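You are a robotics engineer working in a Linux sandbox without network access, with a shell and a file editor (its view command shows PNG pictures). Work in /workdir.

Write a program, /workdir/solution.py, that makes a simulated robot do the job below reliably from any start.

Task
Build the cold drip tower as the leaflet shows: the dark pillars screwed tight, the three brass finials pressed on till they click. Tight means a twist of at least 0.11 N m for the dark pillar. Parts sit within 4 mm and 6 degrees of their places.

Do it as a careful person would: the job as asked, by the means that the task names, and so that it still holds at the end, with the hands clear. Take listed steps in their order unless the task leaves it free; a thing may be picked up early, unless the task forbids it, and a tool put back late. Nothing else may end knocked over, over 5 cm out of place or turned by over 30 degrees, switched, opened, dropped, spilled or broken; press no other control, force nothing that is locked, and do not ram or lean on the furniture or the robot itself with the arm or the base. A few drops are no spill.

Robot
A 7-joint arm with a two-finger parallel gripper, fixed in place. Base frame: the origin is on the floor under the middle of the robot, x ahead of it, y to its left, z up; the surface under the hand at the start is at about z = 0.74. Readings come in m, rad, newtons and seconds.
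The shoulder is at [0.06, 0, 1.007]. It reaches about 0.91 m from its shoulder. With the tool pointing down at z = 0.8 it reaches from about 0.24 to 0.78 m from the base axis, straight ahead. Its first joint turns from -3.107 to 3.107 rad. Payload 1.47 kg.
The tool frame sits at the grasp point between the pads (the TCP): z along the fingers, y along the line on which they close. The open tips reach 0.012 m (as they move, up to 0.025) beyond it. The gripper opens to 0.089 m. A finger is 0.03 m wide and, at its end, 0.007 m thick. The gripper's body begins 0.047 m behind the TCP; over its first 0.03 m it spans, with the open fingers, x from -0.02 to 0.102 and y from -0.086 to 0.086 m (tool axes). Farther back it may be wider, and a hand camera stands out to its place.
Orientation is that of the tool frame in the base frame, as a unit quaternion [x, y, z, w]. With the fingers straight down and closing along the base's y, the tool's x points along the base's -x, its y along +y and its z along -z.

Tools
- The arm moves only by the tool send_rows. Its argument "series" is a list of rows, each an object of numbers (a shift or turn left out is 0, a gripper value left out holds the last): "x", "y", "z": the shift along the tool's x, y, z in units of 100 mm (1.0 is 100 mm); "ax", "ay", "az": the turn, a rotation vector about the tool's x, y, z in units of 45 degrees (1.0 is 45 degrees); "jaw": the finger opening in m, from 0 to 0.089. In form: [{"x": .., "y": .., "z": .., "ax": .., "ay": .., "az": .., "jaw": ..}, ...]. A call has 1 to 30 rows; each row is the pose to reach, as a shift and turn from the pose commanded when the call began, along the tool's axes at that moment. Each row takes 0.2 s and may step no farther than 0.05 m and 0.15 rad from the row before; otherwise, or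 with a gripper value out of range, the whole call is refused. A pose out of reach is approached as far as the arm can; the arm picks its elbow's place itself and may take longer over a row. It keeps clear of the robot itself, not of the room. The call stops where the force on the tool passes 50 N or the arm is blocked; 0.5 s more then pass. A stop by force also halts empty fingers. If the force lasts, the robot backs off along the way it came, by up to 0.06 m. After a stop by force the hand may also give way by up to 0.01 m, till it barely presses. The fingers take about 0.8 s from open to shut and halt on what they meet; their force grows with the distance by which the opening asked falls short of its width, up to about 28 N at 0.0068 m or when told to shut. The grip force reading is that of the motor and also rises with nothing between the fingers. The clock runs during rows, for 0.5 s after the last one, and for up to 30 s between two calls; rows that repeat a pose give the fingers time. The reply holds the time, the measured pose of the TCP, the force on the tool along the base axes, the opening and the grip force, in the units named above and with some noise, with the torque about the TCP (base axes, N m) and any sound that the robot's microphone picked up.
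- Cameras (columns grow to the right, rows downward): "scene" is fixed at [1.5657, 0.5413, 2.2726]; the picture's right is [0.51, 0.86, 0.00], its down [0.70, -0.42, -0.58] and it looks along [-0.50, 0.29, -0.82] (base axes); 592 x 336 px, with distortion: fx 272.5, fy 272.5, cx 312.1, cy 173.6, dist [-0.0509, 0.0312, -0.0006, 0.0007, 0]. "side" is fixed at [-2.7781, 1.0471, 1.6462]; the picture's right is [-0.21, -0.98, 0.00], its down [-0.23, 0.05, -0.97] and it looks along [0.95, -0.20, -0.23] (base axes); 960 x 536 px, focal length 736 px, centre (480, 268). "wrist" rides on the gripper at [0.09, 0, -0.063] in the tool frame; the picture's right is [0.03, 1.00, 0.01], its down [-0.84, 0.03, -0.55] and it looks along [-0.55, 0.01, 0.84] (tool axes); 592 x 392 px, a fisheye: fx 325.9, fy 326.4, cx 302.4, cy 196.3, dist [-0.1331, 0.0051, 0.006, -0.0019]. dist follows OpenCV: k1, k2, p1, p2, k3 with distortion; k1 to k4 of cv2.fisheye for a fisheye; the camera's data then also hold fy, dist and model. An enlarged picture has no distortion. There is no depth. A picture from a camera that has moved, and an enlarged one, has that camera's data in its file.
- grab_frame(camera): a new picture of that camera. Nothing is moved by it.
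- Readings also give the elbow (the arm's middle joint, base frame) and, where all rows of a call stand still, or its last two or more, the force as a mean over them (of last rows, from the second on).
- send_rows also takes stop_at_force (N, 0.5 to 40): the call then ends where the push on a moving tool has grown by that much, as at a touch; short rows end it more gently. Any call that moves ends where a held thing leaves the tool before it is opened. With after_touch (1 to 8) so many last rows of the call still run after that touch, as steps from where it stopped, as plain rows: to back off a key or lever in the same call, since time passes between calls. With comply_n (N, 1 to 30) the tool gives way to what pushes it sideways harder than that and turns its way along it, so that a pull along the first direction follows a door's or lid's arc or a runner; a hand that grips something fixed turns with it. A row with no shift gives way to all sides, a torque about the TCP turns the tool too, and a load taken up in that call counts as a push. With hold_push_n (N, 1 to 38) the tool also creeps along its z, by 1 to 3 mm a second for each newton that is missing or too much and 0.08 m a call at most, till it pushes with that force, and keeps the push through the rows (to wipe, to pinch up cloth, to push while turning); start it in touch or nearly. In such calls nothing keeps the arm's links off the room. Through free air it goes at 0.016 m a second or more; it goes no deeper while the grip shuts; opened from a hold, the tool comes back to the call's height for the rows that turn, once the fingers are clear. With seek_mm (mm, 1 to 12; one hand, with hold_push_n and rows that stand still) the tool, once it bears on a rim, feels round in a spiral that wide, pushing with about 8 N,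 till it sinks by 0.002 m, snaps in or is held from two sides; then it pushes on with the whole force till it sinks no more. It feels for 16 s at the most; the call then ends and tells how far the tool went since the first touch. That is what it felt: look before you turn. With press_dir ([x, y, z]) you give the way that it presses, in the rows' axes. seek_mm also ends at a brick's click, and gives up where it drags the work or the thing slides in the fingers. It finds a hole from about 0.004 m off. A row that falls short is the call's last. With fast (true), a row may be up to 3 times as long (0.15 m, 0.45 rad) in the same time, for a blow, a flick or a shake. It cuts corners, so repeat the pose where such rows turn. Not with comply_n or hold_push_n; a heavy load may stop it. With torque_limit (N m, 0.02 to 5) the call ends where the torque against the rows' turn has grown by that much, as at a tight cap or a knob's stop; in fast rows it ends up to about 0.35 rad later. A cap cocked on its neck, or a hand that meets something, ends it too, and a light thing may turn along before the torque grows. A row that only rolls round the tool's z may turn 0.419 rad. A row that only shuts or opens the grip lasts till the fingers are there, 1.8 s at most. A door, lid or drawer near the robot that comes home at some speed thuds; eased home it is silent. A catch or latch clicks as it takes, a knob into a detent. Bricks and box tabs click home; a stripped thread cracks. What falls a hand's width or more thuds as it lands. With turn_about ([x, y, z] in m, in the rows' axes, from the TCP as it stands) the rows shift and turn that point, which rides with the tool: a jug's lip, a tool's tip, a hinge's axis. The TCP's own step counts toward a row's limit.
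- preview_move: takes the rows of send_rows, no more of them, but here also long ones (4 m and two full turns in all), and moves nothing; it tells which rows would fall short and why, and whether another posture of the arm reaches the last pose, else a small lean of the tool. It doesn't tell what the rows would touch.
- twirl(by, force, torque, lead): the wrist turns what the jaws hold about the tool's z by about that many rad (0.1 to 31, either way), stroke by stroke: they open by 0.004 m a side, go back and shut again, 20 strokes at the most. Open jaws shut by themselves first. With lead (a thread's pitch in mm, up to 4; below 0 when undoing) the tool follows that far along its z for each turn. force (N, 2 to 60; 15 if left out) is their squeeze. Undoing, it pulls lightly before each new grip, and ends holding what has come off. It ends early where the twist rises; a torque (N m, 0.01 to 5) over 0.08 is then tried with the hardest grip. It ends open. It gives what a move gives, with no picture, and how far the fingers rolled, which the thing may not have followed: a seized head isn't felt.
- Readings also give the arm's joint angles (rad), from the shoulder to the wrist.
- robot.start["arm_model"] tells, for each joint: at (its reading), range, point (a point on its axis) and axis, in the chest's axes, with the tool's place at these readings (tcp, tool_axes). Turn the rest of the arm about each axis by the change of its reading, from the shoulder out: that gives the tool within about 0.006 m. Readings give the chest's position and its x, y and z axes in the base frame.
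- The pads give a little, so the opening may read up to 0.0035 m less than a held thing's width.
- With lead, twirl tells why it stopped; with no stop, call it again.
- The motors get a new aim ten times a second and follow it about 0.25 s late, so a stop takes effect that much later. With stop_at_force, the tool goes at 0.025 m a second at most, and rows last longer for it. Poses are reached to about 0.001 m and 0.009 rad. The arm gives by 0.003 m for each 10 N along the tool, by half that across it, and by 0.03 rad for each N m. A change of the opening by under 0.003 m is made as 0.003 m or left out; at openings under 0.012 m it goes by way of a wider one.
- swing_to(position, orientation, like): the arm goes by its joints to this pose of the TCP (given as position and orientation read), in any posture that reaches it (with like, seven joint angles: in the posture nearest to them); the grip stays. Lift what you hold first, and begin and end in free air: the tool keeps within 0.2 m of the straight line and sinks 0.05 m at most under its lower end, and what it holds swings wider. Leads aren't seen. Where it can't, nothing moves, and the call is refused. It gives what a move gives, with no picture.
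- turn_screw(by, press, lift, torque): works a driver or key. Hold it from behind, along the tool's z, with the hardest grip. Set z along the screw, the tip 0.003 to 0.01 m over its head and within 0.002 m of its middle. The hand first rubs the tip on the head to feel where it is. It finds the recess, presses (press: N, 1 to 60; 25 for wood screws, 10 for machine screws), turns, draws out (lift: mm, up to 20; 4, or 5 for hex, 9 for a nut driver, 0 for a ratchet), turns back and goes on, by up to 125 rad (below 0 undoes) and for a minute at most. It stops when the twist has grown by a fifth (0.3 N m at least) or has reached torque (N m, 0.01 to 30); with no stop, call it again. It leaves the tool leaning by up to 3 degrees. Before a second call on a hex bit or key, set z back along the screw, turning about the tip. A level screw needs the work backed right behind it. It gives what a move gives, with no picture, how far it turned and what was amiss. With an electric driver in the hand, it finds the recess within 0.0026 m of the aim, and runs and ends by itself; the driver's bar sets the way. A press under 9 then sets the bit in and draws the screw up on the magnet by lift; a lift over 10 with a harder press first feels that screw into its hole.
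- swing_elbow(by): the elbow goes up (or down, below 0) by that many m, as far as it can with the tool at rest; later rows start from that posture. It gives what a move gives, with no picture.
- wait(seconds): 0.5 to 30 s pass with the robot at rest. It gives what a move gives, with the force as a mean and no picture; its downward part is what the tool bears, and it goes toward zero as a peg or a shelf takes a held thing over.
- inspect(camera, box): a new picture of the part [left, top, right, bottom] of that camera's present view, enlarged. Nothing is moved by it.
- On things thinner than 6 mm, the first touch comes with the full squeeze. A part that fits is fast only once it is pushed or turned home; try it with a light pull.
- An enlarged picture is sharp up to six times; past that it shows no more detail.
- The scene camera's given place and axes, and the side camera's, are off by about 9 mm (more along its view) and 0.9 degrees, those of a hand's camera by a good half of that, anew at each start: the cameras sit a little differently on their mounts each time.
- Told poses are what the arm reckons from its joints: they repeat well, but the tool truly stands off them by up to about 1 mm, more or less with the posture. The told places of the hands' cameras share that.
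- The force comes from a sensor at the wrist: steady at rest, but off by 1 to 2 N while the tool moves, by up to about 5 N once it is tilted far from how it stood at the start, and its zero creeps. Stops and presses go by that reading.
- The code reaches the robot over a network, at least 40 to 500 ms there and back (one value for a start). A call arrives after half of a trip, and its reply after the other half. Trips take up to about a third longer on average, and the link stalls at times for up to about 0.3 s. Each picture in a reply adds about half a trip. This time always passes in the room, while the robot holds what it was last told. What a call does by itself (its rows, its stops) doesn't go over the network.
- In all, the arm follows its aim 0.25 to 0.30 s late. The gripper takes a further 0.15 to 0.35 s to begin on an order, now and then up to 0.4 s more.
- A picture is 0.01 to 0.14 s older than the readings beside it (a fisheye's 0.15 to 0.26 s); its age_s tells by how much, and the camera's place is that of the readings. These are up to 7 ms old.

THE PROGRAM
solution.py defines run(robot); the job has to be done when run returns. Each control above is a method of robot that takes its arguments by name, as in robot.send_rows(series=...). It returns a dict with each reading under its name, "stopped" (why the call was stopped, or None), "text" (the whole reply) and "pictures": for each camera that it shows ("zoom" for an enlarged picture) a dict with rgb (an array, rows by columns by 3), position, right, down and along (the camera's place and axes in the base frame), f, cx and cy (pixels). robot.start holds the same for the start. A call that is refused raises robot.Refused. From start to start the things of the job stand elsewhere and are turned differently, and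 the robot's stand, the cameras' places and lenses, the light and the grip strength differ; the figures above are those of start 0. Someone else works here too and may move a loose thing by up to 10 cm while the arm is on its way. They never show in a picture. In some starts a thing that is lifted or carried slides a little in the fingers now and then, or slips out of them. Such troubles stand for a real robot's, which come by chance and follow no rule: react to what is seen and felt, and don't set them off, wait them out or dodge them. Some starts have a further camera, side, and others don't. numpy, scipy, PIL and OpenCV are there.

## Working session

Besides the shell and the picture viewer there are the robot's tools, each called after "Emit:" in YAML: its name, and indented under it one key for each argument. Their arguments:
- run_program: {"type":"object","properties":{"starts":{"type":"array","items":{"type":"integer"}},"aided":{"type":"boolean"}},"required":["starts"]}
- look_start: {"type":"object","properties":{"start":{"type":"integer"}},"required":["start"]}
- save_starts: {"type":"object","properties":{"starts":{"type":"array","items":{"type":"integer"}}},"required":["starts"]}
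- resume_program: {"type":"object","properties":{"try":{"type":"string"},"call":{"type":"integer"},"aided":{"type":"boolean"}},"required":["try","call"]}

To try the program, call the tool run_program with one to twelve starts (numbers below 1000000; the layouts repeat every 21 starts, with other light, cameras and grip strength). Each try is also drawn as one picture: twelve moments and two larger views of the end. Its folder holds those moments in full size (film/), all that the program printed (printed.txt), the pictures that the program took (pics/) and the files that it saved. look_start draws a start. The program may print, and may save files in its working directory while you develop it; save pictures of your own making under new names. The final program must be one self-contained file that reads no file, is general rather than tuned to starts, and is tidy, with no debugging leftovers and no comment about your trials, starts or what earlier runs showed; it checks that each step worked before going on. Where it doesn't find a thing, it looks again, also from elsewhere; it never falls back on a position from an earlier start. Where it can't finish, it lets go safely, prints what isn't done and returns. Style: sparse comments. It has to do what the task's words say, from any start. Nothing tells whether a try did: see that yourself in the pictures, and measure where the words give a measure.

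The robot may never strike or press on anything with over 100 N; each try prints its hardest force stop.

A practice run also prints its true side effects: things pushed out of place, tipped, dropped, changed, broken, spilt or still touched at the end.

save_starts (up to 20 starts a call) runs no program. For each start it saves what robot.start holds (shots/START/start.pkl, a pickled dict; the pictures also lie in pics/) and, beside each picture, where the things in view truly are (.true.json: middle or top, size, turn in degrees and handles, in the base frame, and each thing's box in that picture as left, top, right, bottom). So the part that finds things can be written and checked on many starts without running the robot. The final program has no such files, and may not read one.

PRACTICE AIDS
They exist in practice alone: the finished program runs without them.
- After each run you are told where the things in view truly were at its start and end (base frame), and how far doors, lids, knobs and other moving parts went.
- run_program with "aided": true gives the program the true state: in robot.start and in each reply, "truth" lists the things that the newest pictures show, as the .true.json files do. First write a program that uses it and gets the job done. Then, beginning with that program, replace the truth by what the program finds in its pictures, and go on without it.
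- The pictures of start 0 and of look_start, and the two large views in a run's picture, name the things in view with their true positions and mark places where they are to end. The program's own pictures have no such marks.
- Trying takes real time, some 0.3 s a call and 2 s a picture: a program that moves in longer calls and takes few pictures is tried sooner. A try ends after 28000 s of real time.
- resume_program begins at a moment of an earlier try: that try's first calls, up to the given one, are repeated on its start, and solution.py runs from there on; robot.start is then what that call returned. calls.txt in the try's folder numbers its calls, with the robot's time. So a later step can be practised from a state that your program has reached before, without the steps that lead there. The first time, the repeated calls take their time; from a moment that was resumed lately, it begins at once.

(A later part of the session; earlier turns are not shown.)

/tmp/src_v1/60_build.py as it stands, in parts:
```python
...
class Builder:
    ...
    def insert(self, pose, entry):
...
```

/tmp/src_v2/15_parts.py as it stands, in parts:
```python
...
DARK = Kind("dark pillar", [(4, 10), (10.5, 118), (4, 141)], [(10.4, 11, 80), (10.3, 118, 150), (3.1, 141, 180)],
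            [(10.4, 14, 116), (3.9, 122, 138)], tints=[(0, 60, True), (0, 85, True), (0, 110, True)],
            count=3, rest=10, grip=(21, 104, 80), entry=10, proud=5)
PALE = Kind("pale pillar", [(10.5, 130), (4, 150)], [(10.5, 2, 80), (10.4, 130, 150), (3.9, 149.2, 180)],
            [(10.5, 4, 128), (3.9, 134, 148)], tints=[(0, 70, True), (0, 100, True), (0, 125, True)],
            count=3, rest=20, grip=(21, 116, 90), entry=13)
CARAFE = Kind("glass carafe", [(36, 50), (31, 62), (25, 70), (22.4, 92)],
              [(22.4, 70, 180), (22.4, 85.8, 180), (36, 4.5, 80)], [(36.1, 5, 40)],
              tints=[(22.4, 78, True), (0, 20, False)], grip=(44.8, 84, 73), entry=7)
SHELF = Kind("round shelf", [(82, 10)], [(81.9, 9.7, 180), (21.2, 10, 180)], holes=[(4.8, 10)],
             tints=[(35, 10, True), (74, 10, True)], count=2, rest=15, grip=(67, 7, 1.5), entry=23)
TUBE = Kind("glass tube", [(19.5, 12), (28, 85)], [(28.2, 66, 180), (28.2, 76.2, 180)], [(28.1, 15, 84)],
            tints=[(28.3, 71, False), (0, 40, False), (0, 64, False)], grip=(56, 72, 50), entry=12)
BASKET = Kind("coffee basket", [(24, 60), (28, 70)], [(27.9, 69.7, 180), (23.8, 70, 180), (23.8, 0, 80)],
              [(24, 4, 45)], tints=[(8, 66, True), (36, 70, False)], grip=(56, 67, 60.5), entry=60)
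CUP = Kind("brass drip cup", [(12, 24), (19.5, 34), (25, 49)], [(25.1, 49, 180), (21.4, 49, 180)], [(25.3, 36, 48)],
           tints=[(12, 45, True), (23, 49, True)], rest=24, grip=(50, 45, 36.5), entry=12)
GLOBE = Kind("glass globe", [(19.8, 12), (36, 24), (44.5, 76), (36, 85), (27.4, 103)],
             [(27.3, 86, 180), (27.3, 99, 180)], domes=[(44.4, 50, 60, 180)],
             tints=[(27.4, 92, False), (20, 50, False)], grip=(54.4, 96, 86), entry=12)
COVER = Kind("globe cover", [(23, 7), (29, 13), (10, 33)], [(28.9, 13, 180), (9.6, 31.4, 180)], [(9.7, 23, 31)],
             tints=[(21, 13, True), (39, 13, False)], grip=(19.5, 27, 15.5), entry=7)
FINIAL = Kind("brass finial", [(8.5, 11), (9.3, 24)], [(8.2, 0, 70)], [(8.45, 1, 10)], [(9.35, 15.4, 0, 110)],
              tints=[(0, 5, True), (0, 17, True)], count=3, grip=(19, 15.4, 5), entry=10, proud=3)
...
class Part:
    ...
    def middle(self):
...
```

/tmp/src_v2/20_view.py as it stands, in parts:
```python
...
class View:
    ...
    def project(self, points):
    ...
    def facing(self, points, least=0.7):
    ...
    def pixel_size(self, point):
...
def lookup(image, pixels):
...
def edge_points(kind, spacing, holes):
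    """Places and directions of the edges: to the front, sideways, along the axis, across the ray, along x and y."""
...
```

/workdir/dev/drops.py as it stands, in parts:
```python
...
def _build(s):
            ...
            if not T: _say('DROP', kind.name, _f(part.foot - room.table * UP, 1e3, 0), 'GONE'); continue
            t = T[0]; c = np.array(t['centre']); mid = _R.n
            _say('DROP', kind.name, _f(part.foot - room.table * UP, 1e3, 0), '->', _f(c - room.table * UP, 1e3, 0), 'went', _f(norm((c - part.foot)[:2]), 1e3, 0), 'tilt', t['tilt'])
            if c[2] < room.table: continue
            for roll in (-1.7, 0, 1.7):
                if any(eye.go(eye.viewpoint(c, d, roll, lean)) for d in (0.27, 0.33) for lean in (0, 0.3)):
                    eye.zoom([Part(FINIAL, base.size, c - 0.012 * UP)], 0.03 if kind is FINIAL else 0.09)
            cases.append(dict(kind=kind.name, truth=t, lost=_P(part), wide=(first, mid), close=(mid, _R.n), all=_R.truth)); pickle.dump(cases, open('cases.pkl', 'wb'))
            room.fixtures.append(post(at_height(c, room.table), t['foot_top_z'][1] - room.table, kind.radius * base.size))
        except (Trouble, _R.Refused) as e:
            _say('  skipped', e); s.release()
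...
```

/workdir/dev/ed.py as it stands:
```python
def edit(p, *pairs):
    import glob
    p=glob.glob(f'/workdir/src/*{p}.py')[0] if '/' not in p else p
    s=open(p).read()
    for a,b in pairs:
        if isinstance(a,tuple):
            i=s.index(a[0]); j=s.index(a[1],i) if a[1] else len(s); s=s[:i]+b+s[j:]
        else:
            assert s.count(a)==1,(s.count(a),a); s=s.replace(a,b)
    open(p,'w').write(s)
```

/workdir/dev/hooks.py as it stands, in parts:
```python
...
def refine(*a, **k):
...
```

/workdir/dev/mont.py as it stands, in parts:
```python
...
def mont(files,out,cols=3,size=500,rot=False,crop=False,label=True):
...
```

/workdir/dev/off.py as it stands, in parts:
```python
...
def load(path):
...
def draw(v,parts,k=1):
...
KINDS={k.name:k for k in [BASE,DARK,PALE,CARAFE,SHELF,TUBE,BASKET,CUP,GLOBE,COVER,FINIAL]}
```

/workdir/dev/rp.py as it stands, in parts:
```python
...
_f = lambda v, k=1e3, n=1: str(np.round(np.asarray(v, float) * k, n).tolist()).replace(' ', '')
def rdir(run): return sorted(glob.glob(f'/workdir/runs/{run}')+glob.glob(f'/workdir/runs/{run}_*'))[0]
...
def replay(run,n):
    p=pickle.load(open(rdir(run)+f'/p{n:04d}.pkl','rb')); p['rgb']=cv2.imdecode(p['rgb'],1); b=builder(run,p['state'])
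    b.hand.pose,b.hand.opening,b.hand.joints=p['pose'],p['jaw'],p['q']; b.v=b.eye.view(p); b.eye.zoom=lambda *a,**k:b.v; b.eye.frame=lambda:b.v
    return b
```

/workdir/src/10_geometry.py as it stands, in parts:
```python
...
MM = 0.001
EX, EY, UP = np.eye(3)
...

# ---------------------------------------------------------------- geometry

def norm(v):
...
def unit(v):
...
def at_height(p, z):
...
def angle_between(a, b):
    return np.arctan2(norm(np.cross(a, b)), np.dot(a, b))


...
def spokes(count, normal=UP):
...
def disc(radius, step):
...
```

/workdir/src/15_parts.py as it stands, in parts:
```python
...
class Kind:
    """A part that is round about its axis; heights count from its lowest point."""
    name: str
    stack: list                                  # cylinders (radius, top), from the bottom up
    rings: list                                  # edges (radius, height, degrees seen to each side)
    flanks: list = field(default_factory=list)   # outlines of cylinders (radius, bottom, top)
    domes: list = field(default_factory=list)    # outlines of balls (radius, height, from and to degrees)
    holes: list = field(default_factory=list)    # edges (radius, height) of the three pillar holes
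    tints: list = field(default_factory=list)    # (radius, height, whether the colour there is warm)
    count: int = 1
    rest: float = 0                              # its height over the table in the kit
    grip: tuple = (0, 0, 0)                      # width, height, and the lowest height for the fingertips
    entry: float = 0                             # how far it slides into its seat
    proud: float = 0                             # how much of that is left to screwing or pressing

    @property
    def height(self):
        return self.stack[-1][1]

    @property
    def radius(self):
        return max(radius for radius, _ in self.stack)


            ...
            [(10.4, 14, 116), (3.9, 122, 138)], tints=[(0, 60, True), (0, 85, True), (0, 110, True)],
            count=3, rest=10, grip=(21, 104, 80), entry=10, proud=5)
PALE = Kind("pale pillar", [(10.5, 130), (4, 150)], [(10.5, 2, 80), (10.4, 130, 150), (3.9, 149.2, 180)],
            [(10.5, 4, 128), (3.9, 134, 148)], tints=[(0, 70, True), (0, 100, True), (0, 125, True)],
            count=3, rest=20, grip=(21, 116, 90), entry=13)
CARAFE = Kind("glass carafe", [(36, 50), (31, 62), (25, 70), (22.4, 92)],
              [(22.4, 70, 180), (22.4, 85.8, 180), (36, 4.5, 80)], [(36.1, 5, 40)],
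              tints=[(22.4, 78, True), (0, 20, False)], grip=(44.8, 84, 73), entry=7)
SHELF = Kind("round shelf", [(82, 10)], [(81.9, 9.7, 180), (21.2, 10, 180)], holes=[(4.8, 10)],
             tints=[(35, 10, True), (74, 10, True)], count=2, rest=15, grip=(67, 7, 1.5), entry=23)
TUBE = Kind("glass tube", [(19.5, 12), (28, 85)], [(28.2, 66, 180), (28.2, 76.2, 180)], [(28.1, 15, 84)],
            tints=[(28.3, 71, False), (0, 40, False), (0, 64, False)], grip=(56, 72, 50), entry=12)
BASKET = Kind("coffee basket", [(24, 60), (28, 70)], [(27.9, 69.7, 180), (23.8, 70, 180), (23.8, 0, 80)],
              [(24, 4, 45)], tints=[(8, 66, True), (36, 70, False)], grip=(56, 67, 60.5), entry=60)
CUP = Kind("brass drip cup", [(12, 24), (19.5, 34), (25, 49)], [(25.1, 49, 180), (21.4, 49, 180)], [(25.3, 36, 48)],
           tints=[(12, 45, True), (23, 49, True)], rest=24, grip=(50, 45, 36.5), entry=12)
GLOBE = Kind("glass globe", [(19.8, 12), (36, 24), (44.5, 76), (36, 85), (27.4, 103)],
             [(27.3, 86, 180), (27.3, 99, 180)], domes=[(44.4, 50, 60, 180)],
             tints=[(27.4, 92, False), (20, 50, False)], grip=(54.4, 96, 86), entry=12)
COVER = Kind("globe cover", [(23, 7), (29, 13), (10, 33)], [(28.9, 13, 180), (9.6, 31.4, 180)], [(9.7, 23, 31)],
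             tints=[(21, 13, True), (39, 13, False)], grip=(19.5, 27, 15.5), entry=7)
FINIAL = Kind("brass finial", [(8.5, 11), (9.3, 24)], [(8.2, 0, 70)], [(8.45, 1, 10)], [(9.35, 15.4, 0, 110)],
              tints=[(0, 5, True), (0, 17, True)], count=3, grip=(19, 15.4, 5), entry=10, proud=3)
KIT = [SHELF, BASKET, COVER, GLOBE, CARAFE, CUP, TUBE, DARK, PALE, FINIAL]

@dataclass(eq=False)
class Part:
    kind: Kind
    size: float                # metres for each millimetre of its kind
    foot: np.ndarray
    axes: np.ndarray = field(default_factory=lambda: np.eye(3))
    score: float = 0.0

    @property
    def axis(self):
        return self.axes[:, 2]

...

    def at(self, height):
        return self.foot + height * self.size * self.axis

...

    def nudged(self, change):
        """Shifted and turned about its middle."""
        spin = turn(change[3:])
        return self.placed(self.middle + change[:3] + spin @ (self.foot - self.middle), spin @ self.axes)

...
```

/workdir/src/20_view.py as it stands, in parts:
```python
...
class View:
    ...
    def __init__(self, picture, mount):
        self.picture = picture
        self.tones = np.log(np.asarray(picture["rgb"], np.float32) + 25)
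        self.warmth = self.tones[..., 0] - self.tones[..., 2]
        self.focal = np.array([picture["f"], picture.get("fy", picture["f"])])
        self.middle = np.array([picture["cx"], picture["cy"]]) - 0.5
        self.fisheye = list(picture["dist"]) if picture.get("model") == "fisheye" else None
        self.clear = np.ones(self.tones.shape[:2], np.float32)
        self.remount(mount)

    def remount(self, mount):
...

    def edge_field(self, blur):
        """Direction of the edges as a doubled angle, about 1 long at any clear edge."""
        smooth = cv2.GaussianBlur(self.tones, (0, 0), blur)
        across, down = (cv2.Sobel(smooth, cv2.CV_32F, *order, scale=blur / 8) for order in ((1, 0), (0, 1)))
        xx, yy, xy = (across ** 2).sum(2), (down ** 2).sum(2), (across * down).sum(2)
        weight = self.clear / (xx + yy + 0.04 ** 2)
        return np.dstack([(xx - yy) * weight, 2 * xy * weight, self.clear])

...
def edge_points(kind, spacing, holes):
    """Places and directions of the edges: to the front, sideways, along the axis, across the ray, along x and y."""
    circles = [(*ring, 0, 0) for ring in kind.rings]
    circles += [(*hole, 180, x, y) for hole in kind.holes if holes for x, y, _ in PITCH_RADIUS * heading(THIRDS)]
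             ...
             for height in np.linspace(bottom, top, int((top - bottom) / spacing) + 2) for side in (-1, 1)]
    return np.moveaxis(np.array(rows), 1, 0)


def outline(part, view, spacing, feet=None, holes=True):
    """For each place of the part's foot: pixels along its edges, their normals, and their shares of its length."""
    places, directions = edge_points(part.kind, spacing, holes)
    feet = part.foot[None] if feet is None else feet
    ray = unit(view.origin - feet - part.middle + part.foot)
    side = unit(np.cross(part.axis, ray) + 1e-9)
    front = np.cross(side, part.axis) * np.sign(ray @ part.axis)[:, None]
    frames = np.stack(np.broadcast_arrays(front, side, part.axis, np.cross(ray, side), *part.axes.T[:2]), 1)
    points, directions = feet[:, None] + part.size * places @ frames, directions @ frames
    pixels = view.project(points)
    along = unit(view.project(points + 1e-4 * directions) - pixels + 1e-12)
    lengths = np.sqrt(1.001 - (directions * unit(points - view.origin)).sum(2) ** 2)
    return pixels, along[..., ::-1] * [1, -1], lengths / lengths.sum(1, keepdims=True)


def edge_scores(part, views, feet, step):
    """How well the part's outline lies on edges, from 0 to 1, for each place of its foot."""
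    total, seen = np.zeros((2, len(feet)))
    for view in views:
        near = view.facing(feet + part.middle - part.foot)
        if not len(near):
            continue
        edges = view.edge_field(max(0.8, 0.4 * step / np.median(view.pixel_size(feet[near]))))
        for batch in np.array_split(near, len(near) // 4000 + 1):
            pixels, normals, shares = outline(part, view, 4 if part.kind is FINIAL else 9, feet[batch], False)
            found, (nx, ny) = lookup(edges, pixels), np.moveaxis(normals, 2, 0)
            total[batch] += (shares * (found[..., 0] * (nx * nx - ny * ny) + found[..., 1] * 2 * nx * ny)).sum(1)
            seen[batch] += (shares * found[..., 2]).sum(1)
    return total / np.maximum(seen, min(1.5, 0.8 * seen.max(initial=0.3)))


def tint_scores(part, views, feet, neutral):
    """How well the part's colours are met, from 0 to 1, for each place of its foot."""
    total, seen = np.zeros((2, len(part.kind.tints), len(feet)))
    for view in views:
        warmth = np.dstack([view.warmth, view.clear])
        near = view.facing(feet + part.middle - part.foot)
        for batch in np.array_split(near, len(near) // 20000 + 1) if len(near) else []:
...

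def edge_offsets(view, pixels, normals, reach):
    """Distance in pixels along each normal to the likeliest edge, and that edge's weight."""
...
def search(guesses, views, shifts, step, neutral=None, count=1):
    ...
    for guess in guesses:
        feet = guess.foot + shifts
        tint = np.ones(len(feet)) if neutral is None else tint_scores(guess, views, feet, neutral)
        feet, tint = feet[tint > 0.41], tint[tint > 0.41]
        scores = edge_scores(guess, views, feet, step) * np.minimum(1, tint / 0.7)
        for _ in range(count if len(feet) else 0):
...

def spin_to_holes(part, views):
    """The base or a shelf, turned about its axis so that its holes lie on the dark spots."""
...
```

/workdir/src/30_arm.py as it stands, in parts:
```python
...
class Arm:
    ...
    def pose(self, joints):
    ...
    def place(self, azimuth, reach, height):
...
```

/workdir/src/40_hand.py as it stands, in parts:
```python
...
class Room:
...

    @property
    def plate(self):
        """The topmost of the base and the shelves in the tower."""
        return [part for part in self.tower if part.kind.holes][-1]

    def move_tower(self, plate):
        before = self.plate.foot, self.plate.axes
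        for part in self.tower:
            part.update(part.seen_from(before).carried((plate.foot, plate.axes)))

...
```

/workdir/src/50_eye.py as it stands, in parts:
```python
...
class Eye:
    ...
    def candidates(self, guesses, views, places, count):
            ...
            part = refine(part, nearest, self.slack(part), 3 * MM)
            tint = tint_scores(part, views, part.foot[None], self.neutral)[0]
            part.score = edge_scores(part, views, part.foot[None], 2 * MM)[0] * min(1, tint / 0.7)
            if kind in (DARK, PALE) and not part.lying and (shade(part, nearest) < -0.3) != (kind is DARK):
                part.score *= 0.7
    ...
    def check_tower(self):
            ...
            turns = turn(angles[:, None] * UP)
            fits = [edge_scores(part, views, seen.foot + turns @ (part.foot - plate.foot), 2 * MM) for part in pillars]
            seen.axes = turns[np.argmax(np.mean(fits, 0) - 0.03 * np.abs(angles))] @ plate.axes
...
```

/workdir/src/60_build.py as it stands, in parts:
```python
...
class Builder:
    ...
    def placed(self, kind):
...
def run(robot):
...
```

View /tmp/a.png

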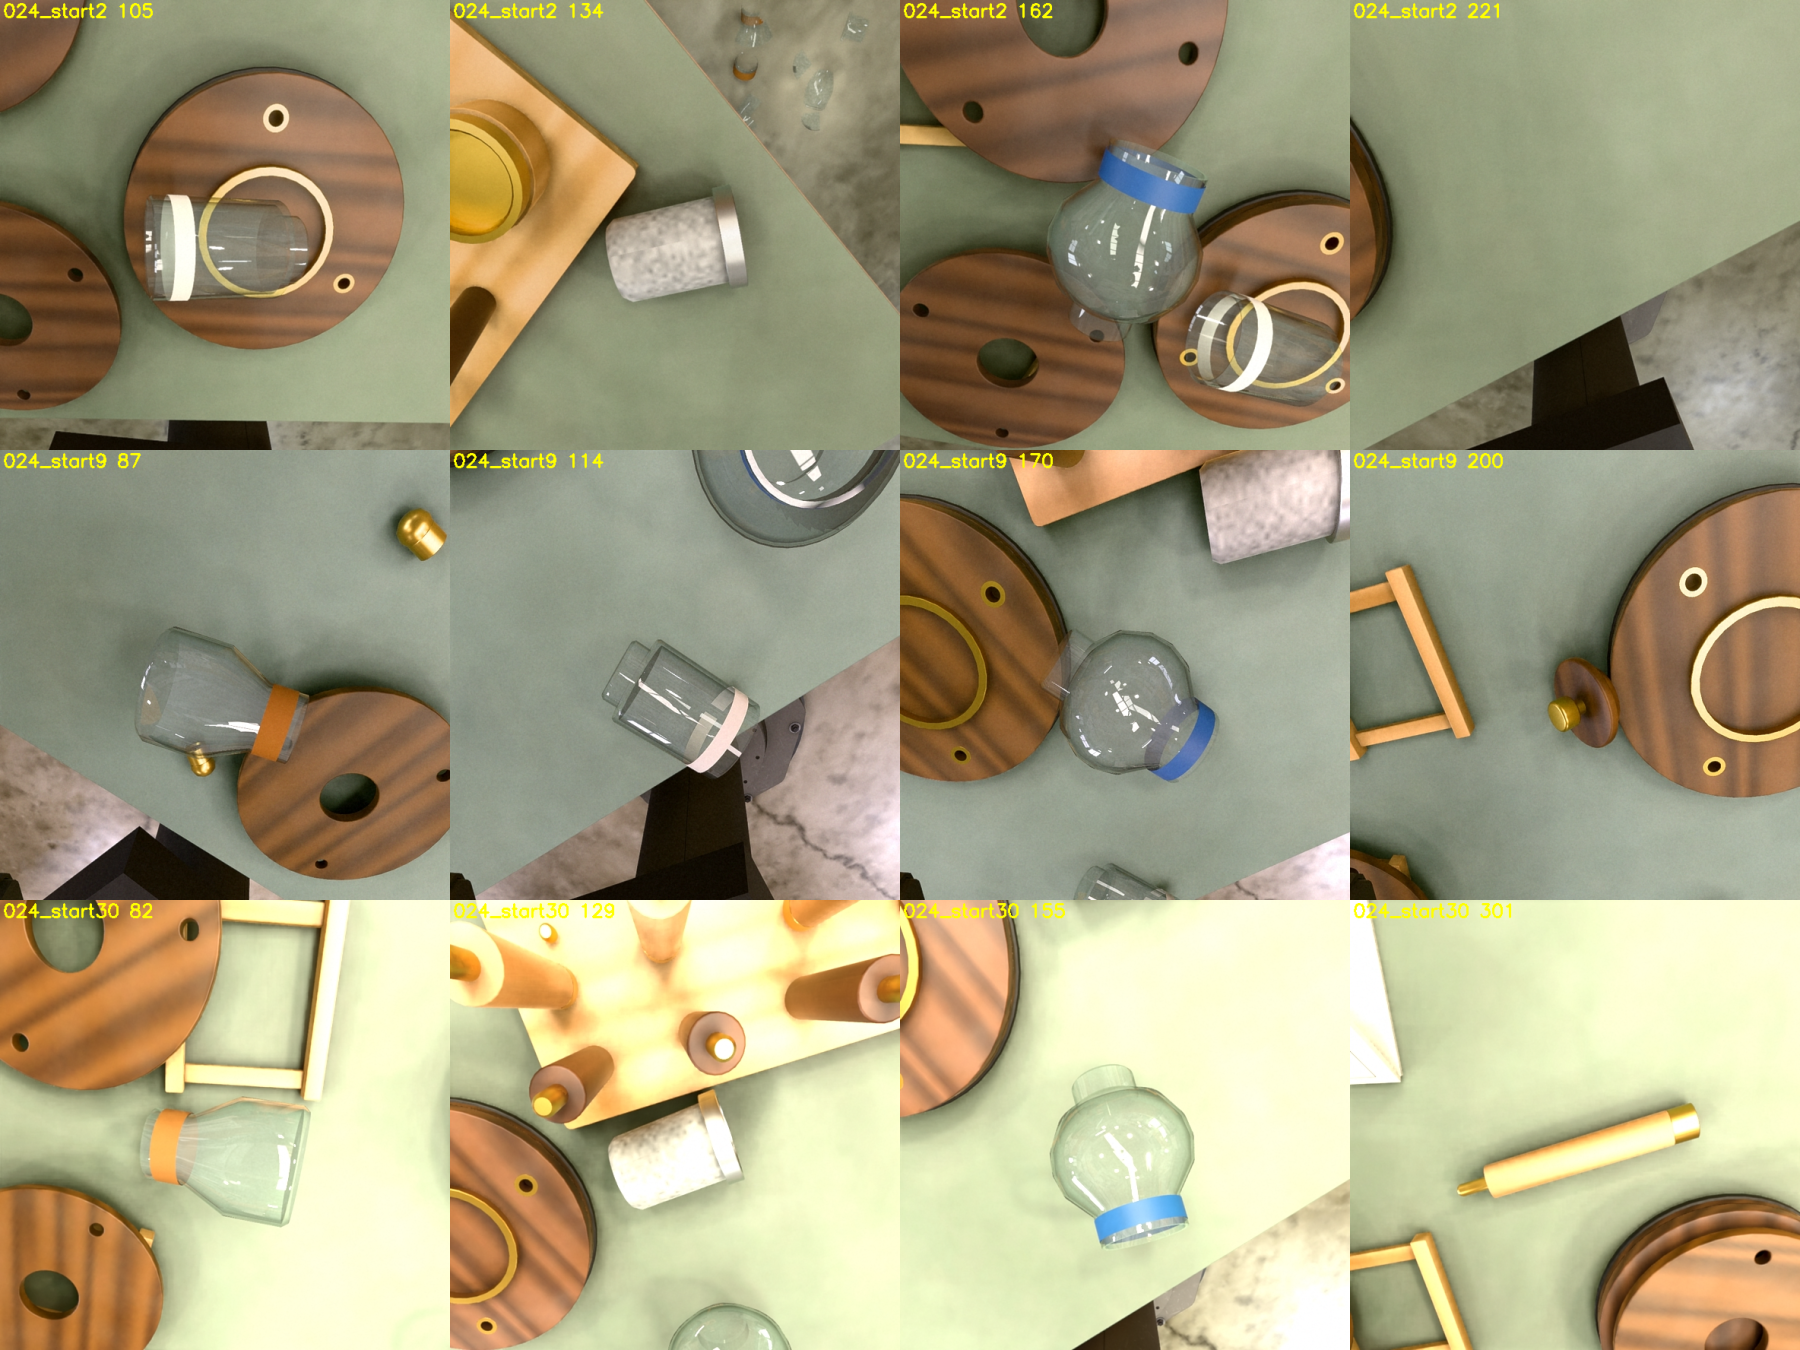

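```bash
cd /workdir && python3 - <<'E'
import pickle,subprocess,glob
C=pickle.load(open('/workdir/runs/024_start2/cases.pkl','rb'))
print([(c['kind'],c['wide'],c['close']) for c in C[3:5]])
a=[f'024_start2:{C[4]["wide"][0]+k}' for k in (8,12)]+[f'024_start2:{C[4]["close"][1]-4}']
f=sorted(glob.glob('runs/01[5-9]*/v*held_cup*')+glob.glob('runs/01[5-9]*/v*held_cover*')+glob.glob('runs/01[5-9]*/v*see_cup*'))
print(f)
a+=[x.split('/')[1]+':'+x.split('/')[2][1:5] for x in f[:3]]
subprocess.run(['python3','dev/pic.py','3','520']+a)
E
```

```text
[('globe cover', (174, 186), (186, 192)), ('brass drip cup', (205, 216), (216, 223))]
['runs/018_start3/v0410_see_cup.jpg', 'runs/018_start3/v0420_held_cup.jpg', 'runs/019_start3/v0468_held_cover.jpg']
```

View /tmp/a.png

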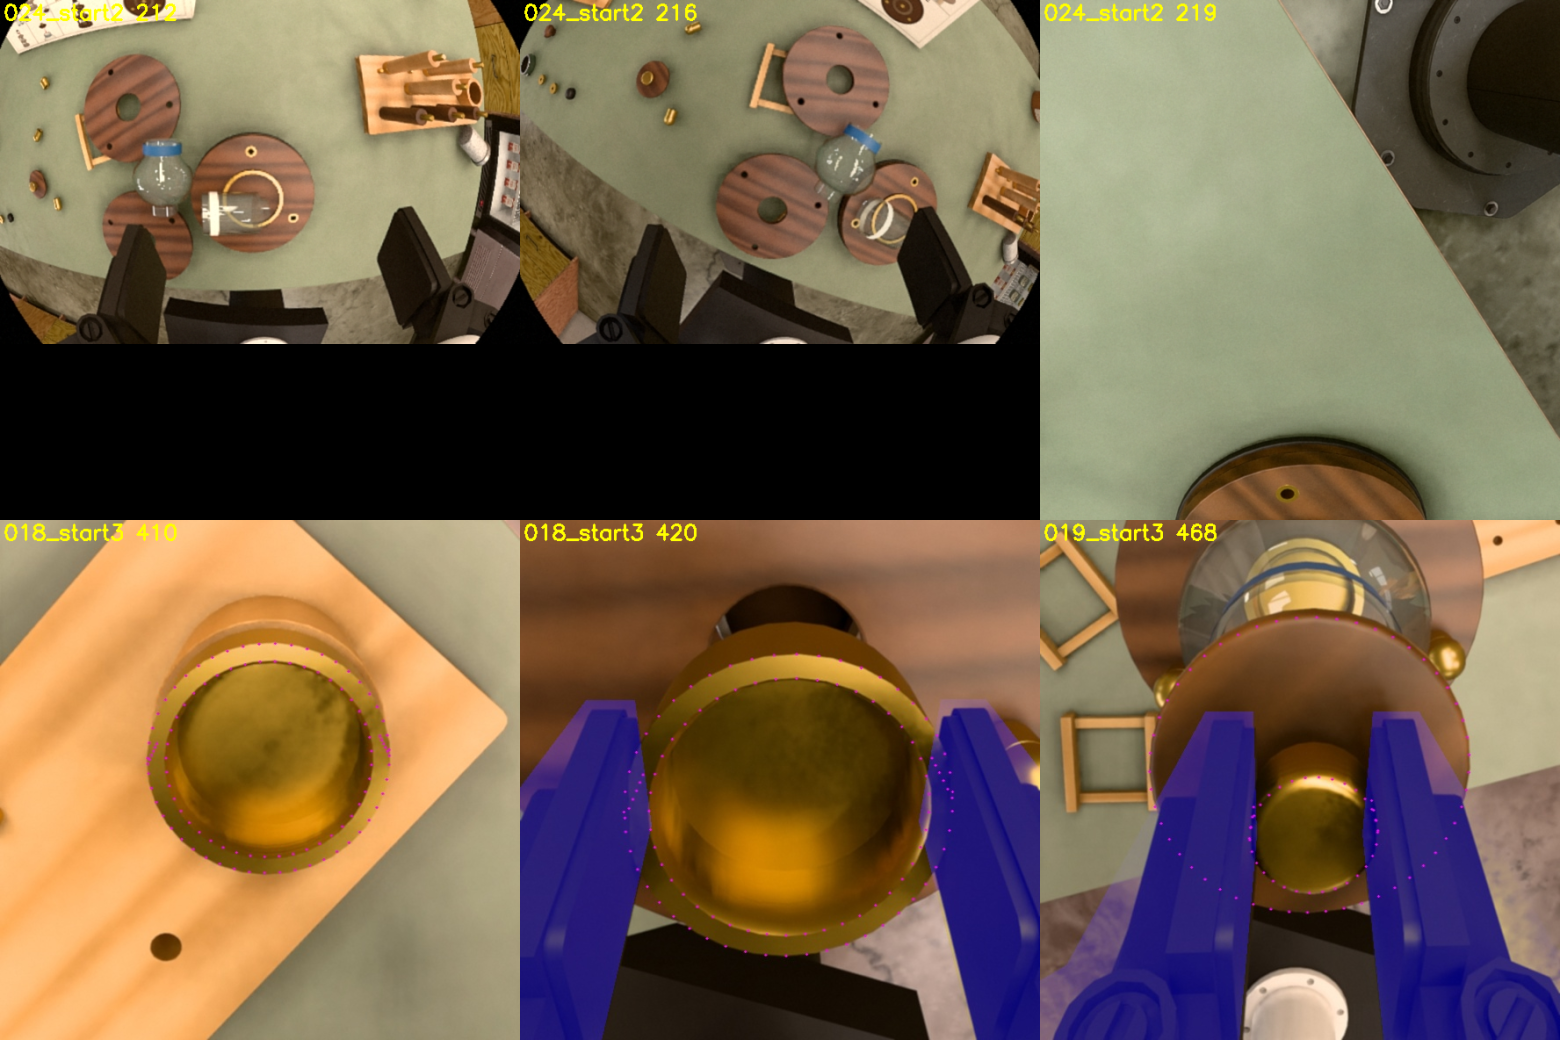

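```bash
cd /workdir && python3 - <<'E'
import sys; sys.path.insert(0,'dev')
from ed import edit
edit('geometry',
('np.arctan2(norm(np.cross(a, b)), np.dot(a, b))','np.arctan2(norm(np.cross(a, b)), a @ b)'))
edit('parts',
('''    grip: tuple = (0, 0, 0)                      # width, height, and the lowest height for the fingertips
''','''    on_side: float = np.pi / 2                   # its tilt when it lies on its side
    holds: list = field(default_factory=list)    # where to grip it (width, height, lowest height for the fingers)
'''),
('count=3, rest=10, grip=(21, 104, 80), entry=10, proud=5)','count=3, rest=10, holds=[(21, 104, 80), (21, 70, 45), (21, 35, 14)], entry=10, proud=5)'),
('grip=(21, 116, 90)','holds=[(21, 116, 90), (21, 75, 50), (21, 35, 10)]'),
('grip=(44.8, 84, 73)','holds=[(44.8, 84, 73), (72, 25, 8)]'),
('grip=(67, 7, 1.5)','holds=[(67, 7, 1.5)]'),
('(0, 64, False)], grip=(56, 72, 50)','(0, 64, False)], holds=[(56, 72, 50), (56, 36, 16)]'),
('(36, 70, False)], grip=(56, 67, 60.5), entry=60)','(36, 70, False)],\n              on_side=1.5, holds=[(56, 67, 60.5), (48, 28, 8)], entry=60)'),
('rest=24, grip=(50, 45, 36.5), entry=12)','rest=24, on_side=1.33, holds=[(50, 45, 36.5)], entry=12)'),
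('grip=(54.4, 96, 86)','holds=[(54.4, 96, 86), (39.6, -2, -30)]'),
('grip=(19.5, 27, 15.5)','on_side=2.3, holds=[(19.5, 27, 15.5), (58, 11, 3)]'),
('count=3, grip=(19, 15.4, 5)','count=3, on_side=1.5, holds=[(19, 15.4, 5)]'),
('KIT = [SHELF, BASKET, COVER, GLOBE, CARAFE, CUP, TUBE, DARK, PALE, FINIAL]','KIT = [SHELF, BASKET, COVER, GLOBE, CARAFE, TUBE, DARK, CUP, PALE, FINIAL]\nGLASS = [CARAFE, TUBE, GLOBE]'),
('''class Part:
''','''class Part:
    """A part in its place; or, with arrays of feet and axes, a crowd of places that it may have."""
'''),
('''    @property
    def axis(self):
        return self.axes[:, 2]
''','''    def __getitem__(self, index):
        return self.placed(self.foot[index], self.axes[index] if self.axes.ndim == 3 else self.axes)

    @property
    def axis(self):
        return self.axes[..., 2]
'''),
(('''    @property
    def width(self)''','''    @property
    def tilt'''),''),
('''    def at(self, height):
''','''    @property
    def bottom(self):
        """The height of its lowest point."""
        heights = [0] + [top for _, top in self.kind.stack]
        return np.min([self.at(height)[..., 2] - radius * self.size * np.sin(self.tilt)
                       for k, (radius, _) in enumerate(self.kind.stack) for height in heights[k:k + 2]], 0)

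    def at(self, height):
'''),
('''    def nudged(self''','''    def pointed(self, middle, axis):
        side = unit(np.cross(axis, [0.6, 0.8, 0.01]))
        return self.placed(middle - self.kind.height / 2 * self.size * axis, np.stack([side, np.cross(axis, side), axis], -1))

    def resting(self, spot, axis):
        """Along this axis, with its middle over the spot and its lowest point level with it."""
        part = self.pointed(spot, axis)
        return part.placed(part.foot + (spot[..., 2] - part.bottom)[..., None] * UP)

    def nudged(self'''))
edit('view',
('''        self.clear = np.ones(self.tones.shape[:2], np.float32)
''','''        self.clear = np.ones(self.tones.shape[:2], np.float32)
        self.fresh = 1.0
'''),
('weight = self.clear / (xx','weight = self.clear * self.fresh / (xx'),
('''    def edge_field(self''','''    def since(self, earlier):
        """The same view, in which edges count only where it differs from an earlier one from the same place."""
        now, before = (cv2.GaussianBlur(view.tones, (0, 0), 1) for view in (self, earlier))
        now -= np.median(now - before, (0, 1))
        change = norm(now - np.clip(now, cv2.erode(before, None), cv2.dilate(before, None)))
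        view = copy.copy(self)
        view.fresh = cv2.dilate(np.clip(cv2.blur(change, (3, 3)) / 0.04 - 0.7, 0, 1), None, iterations=3)
        return view

    def edge_field(self'''),
(('    return np.moveaxis(np.array(rows), 1, 0)','def edge_offsets'),'''    return np.moveaxis(np.array(rows), 1, 0)


@functools.cache
def unhidden(kind, spacing, holes):
    """Which edge points the part leaves in sight, when seen at every tenth degree from its axis."""
    points, angles = edge_points(kind, spacing, holes)[0][:, :3], np.radians(np.arange(5, 190, 10))
    rays = np.stack([np.sin(angles) * np.sign(np.cos(angles)), 0 * angles, np.cos(angles)], 1)
    probes = points[:, None] + np.arange(2, 90, 2)[:, None] * rays[:, None, None]
    radii, tops = np.array([(0, 0.7)] + kind.stack + [(0, np.inf)]).T
    inside = norm(probes[..., :2]) < radii[np.searchsorted(tops - 0.5, probes[..., 2])] - 1.2
    return ~inside.any(2) | (kind in GLASS + [FINIAL])


def outline(part, view, spacing, holes=True):
    """For each place of the part: pixels along its edges, their normals, and their shares of its length."""
    places, directions = edge_points(part.kind, spacing, holes)
    ray = unit(view.origin - np.atleast_2d(part.middle))
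    side, upward = unit(np.cross(part.axis, ray) + 1e-9), np.clip((ray * part.axis).sum(1), -1, 1)
    front = np.cross(side, part.axis) * np.where(upward < 0, -1, 1)[:, None]
    frames = np.stack(np.broadcast_arrays(front, side, part.axis, np.cross(ray, side), part.axes[..., 0], part.axes[..., 1]), 1)
    points, directions = part.foot[..., None, :] + part.size * places @ frames, directions @ frames
    pixels = view.project(points)
    along = unit(view.project(points + 1e-4 * directions) - pixels + 1e-12)
    lengths = np.sqrt(1.001 - (directions * unit(points - view.origin)).sum(2) ** 2)
    lengths *= 1e-6 + unhidden(part.kind, spacing, holes)[np.degrees(np.arccos(upward)).astype(int) // 10]
    return pixels, along[..., ::-1] * [1, -1], lengths / lengths.sum(1, keepdims=True)


def edge_scores(crowd, views, step):
    """How well the outline lies on edges, from 0 to 1, for each place of a part."""
    total, seen = np.zeros((2, len(crowd.foot)))
    for view in views:
        near = view.facing(crowd.middle)
        if not len(near):
            continue
        edges = view.edge_field(max(0.8, 0.4 * step / np.median(view.pixel_size(crowd.foot[near]))))
        for batch in np.array_split(near, len(near) // 1000 + 1):
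            pixels, normals, shares = outline(crowd[batch], view, 4 if crowd.kind is FINIAL else 9, False)
            found, (nx, ny) = lookup(edges, pixels), np.moveaxis(normals, 2, 0)
            total[batch] += (shares * (found[..., 0] * (nx * nx - ny * ny) + found[..., 1] * 2 * nx * ny)).sum(1)
            seen[batch] += (shares * found[..., 2]).sum(1)
    return total / np.maximum(seen, min(1.5, 0.8 * seen.max(initial=0.3)))


def tint_scores(crowd, views, neutral):
    """How well the colours are met, from 0 to 1, for each place of a part."""
    total, seen = np.zeros((2, len(crowd.kind.tints), len(crowd.foot)))
    for view in views:
        warmth = np.dstack([view.warmth, view.clear])
        near = view.facing(crowd.middle)
        for batch in np.array_split(near, len(near) // 20000 + 1) if len(near) else []:
            for index, (radius, height, tint) in enumerate(crowd.kind.tints):
                ring = crowd.size * (height * crowd.axis + radius * spokes(8 if radius else 1, crowd.axis))
                found = lookup(warmth, view.project(crowd.foot[batch, None] + ring))
                excess = found[..., 0] - neutral
                met = excess / 0.15 - 0.6 if tint else 2 - excess / 0.17
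                total[index, batch] += (np.clip(met, 0, 1) * found[..., 1]).mean(1)
                seen[index, batch] += found[..., 1].mean(1)
    return ((total + 0.02) / (seen + 0.05)).min(0)


'''),
('''        feet = guess.foot + shifts
        tint = np.ones(len(feet)) if neutral is None else tint_scores(guess, views, feet, neutral)
''','''        feet = guess.foot + shifts
        tint = np.ones(len(feet)) if neutral is None else tint_scores(guess.placed(feet), views, neutral)
'''),
('scores = edge_scores(guess, views, feet, step)','scores = edge_scores(guess.placed(feet), views, step)'),
('def spin_to_holes','''def hunt(part, views, spots, count):
    """The likeliest distinct poses of a part that rests any way up on one of these spots."""
    chance, half = np.random.default_rng(0), part.kind.height / 2 * part.size
    coarse, lever = min(8 * MM, 0.45 * half + 0.1 * part.radius), max(half, part.radius)
    axes = unit(chance.normal(size=(30000, 3)) * [1, 1, 0.5]) + chance.choice([0, 0, 0, 0, 0, 2, 9, -9], (30000, 1)) * UP
    crowd = part.resting(chance.choice(spots, len(axes)), unit(np.abs(axes) * UP + axes + 2 * UP if part.kind is SHELF else axes))
    scores, found = edge_scores(crowd, views, coarse), []
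    while len(found) < count and scores.max() > 0:
        first = crowd[scores.argmax()]
        alike = np.flatnonzero((norm(crowd.middle - first.middle) < lever) & (crowd.axis @ first.axis > 0) & (scores > 0))
        leaders, scores[alike] = crowd[alike[np.argsort(-scores[alike])[:100]]], 0
        for step in np.geomspace(coarse, 1.5 * MM, 8):
            noise = chance.normal(size=(3, len(leaders.foot), 2000 // len(leaders.foot), 3))
            noise[:2] *= np.linspace(0, 0.8 * step, noise.shape[2])[:, None]
            middles = leaders.middle[:, None] + 0.7 * noise[0] + 0.6 * noise[2, ..., :1] * noise[1]
            young = part.pointed(middles.reshape(-1, 3), unit(leaders.axis[:, None] + noise[1] / lever).reshape(-1, 3))
            merits = edge_scores(young, views, step).reshape(noise.shape[1:3])
            kept = np.argsort(-merits.max(1))[:len(merits) * 2 // 3 + 1]
            leaders = young[kept * merits.shape[1] + merits[kept].argmax(1)]
        found.append(part.placed(leaders.foot[0], leaders.axes[0], merits.max()))
    return sorted(found, key=lambda pose: -pose.score)


def spin_to_holes'''))
edit('eye',
('''            tint = tint_scores(part, views, part.foot[None], self.neutral)[0]
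            part.score = edge_scores(part, views, part.foot[None], 2 * MM)[0] * min(1, tint / 0.7)
''','''            tint = tint_scores(part[None], views, self.neutral)[0]
            part.score = edge_scores(part[None], views, 2 * MM)[0] * min(1, tint / 0.7)
'''),
('edge_scores(part, views, seen.foot + turns @ (part.foot - plate.foot), 2 * MM)','edge_scores(part.placed(seen.foot + turns @ (part.foot - plate.foot)), views, 2 * MM)'))
E
cat > dev/t_hunt.py <<'E'
exec(open('/workdir/dev/rp.py').read())
ims=[]
for r in sys.argv[1:]:
    r,_,ks=r.partition(':')
    C=pickle.load(open(rdir(r)+'/cases.pkl','rb'))
    for k,c in enumerate(C):
        if ks and str(k) not in ks.split(','): continue
        ns=[n for n in range(c['close'][0]+1,c['close'][1]+1) if os.path.exists(rdir(r)+f'/p{n:04d}.pkl')]
        if not ns: continue
        B=[replay(r,n) for n in ns]; views=[b.v for b in B]; b=B[0]; t=c['truth']
        part=Part(KINDS[c['kind']],b.room.tower[0].size,np.zeros(3)); t0=time.time()
        spots=np.vstack([at_height(t['centre'],t['foot_top_z'][0]+dz)+disc(0.025,0.003) for dz in (-0.008,-0.004,0,0.004,0.008)])
        F=hunt(part,views,spots,3); G=[refine(f,views,[3*MM]*3+[0.1]*3) for f in F]; g=max(G,key=lambda g:g.score)
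        print(r,k,c['kind'],len(views),[(round(float(f.score),2),round(float(h.score),2),int(np.degrees(angle_between(h.axis,g.axis)))) for f,h in zip(F,G)],'err',_f(g.middle-t['centre'],1e3,0),'tilt',int(np.degrees(g.tilt)),t['tilt'],f'{time.time()-t0:.0f}s')
        ims.append(draw(views[len(views)//2],[g]))
mont(ims,'/tmp/a.png',5,380)
E
python3 dev/t_hunt.py 023_start15:0,3,4,6,7,8,9 024_start2:0,1,2 024_start9:0,1,2,3,4,7 024_start30:0,1,2,6
```

```text
023_start15 0 globe cover 3 [(0.93, 0.96, 0), (0.92, 0.84, 177), (0.81, 0.76, 39)] err [0.0,-0.0,-7.0] tilt 178 0 3s
023_start15 3 round shelf 3 [(0.91, 0.72, 0)] err [-0.0,-0.0,-2.0] tilt 17 18 2s
023_start15 4 brass finial 1 [(0.96, 1.0, 0), (0.95, 1.0, 29), (0.93, 1.0, 29)] err [0.0,1.0,-7.0] tilt 82 88 1s
023_start15 6 dark pillar 3 [(0.85, 0.97, 0), (0.71, 0.82, 179), (0.21, 0.35, 44)] err [0.0,0.0,-1.0] tilt 76 77 4s
023_start15 7 round shelf 3 [(0.87, 0.75, 0)] err [-0.0,1.0,-1.0] tilt 24 25 2s
023_start15 8 pale pillar 3 [(0.76, 0.84, 90), (0.72, 0.88, 0), (0.62, 0.74, 179)] err [1.0,0.0,-0.0] tilt 90 90 4s
023_start15 9 dark pillar 3 [(0.85, 0.94, 0), (0.72, 0.91, 179), (0.39, 0.52, 85)] err [1.0,0.0,1.0] tilt 90 90 4s
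024_start2 0 glass tube 3 [(0.71, 0.88, 0), (0.4, 0.47, 110), (0.32, 0.5, 89)] err [0.0,-0.0,1.0] tilt 78 79 4s
024_start2 1 coffee basket 3 [(0.83, 0.83, 0), (0.61, 0.65, 171), (0.37, 0.51, 88)] err [-0.0,-2.0,0.0] tilt 84 86 3s
024_start2 2 glass globe 3 [(0.31, 0.52, 120), (0.3, 0.53, 0), (0.28, 0.43, 109)] err [8.0,2.0,1.0] tilt 70 90 3s
024_start9 0 glass carafe 3 [(0.61, 0.84, 0), (0.26, 0.37, 92), (0.24, 0.4, 81)] err [-1.0,-1.0,2.0] tilt 82 82 3s
024_start9 1 glass tube 3 [(0.66, 0.93, 0), (0.32, 0.54, 179), (0.29, 0.48, 90)] err [-1.0,-0.0,2.0] tilt 89 90 4s
024_start9 2 coffee basket 3 [(0.81, 0.84, 0), (0.6, 0.69, 171), (0.31, 0.52, 87)] err [-1.0,0.0,1.0] tilt 85 86 3s
024_start9 3 glass globe 3 [(0.36, 0.55, 1), (0.35, 0.56, 0), (0.32, 0.46, 128)] err [-3.0,-0.0,-7.0] tilt 99 96 3s
024_start9 4 globe cover 3 [(0.83, 0.83, 0), (0.81, 0.73, 162), (0.56, 0.59, 104)] err [-1.0,-1.0,2.0] tilt 49 50 3s
024_start9 7 dark pillar 3 [(0.85, 0.94, 0), (0.68, 0.82, 179), (0.34, 0.5, 118)] err [-2.0,1.0,2.0] tilt 90 90 3s
024_start30 0 glass carafe 3 [(0.43, 0.57, 0), (0.31, 0.37, 91), (0.31, 0.36, 91)] err [10.0,-13.0,-28.0] tilt 81 105 3s
024_start30 1 coffee basket 3 [(0.83, 0.82, 0), (0.61, 0.59, 178), (0.47, 0.51, 84)] err [-1.0,-0.0,-2.0] tilt 86 86 3s
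024_start30 2 glass globe 3 [(0.37, 0.51, 0), (0.31, 0.4, 144), (0.28, 0.38, 109)] err [-4.0,1.0,-8.0] tilt 67 57 3s
024_start30 6 pale pillar 3 [(0.76, 0.96, 0), (0.68, 0.79, 179), (0.28, 0.35, 98)] err [-1.0,-0.0,-1.0] tilt 90 90 4s
```

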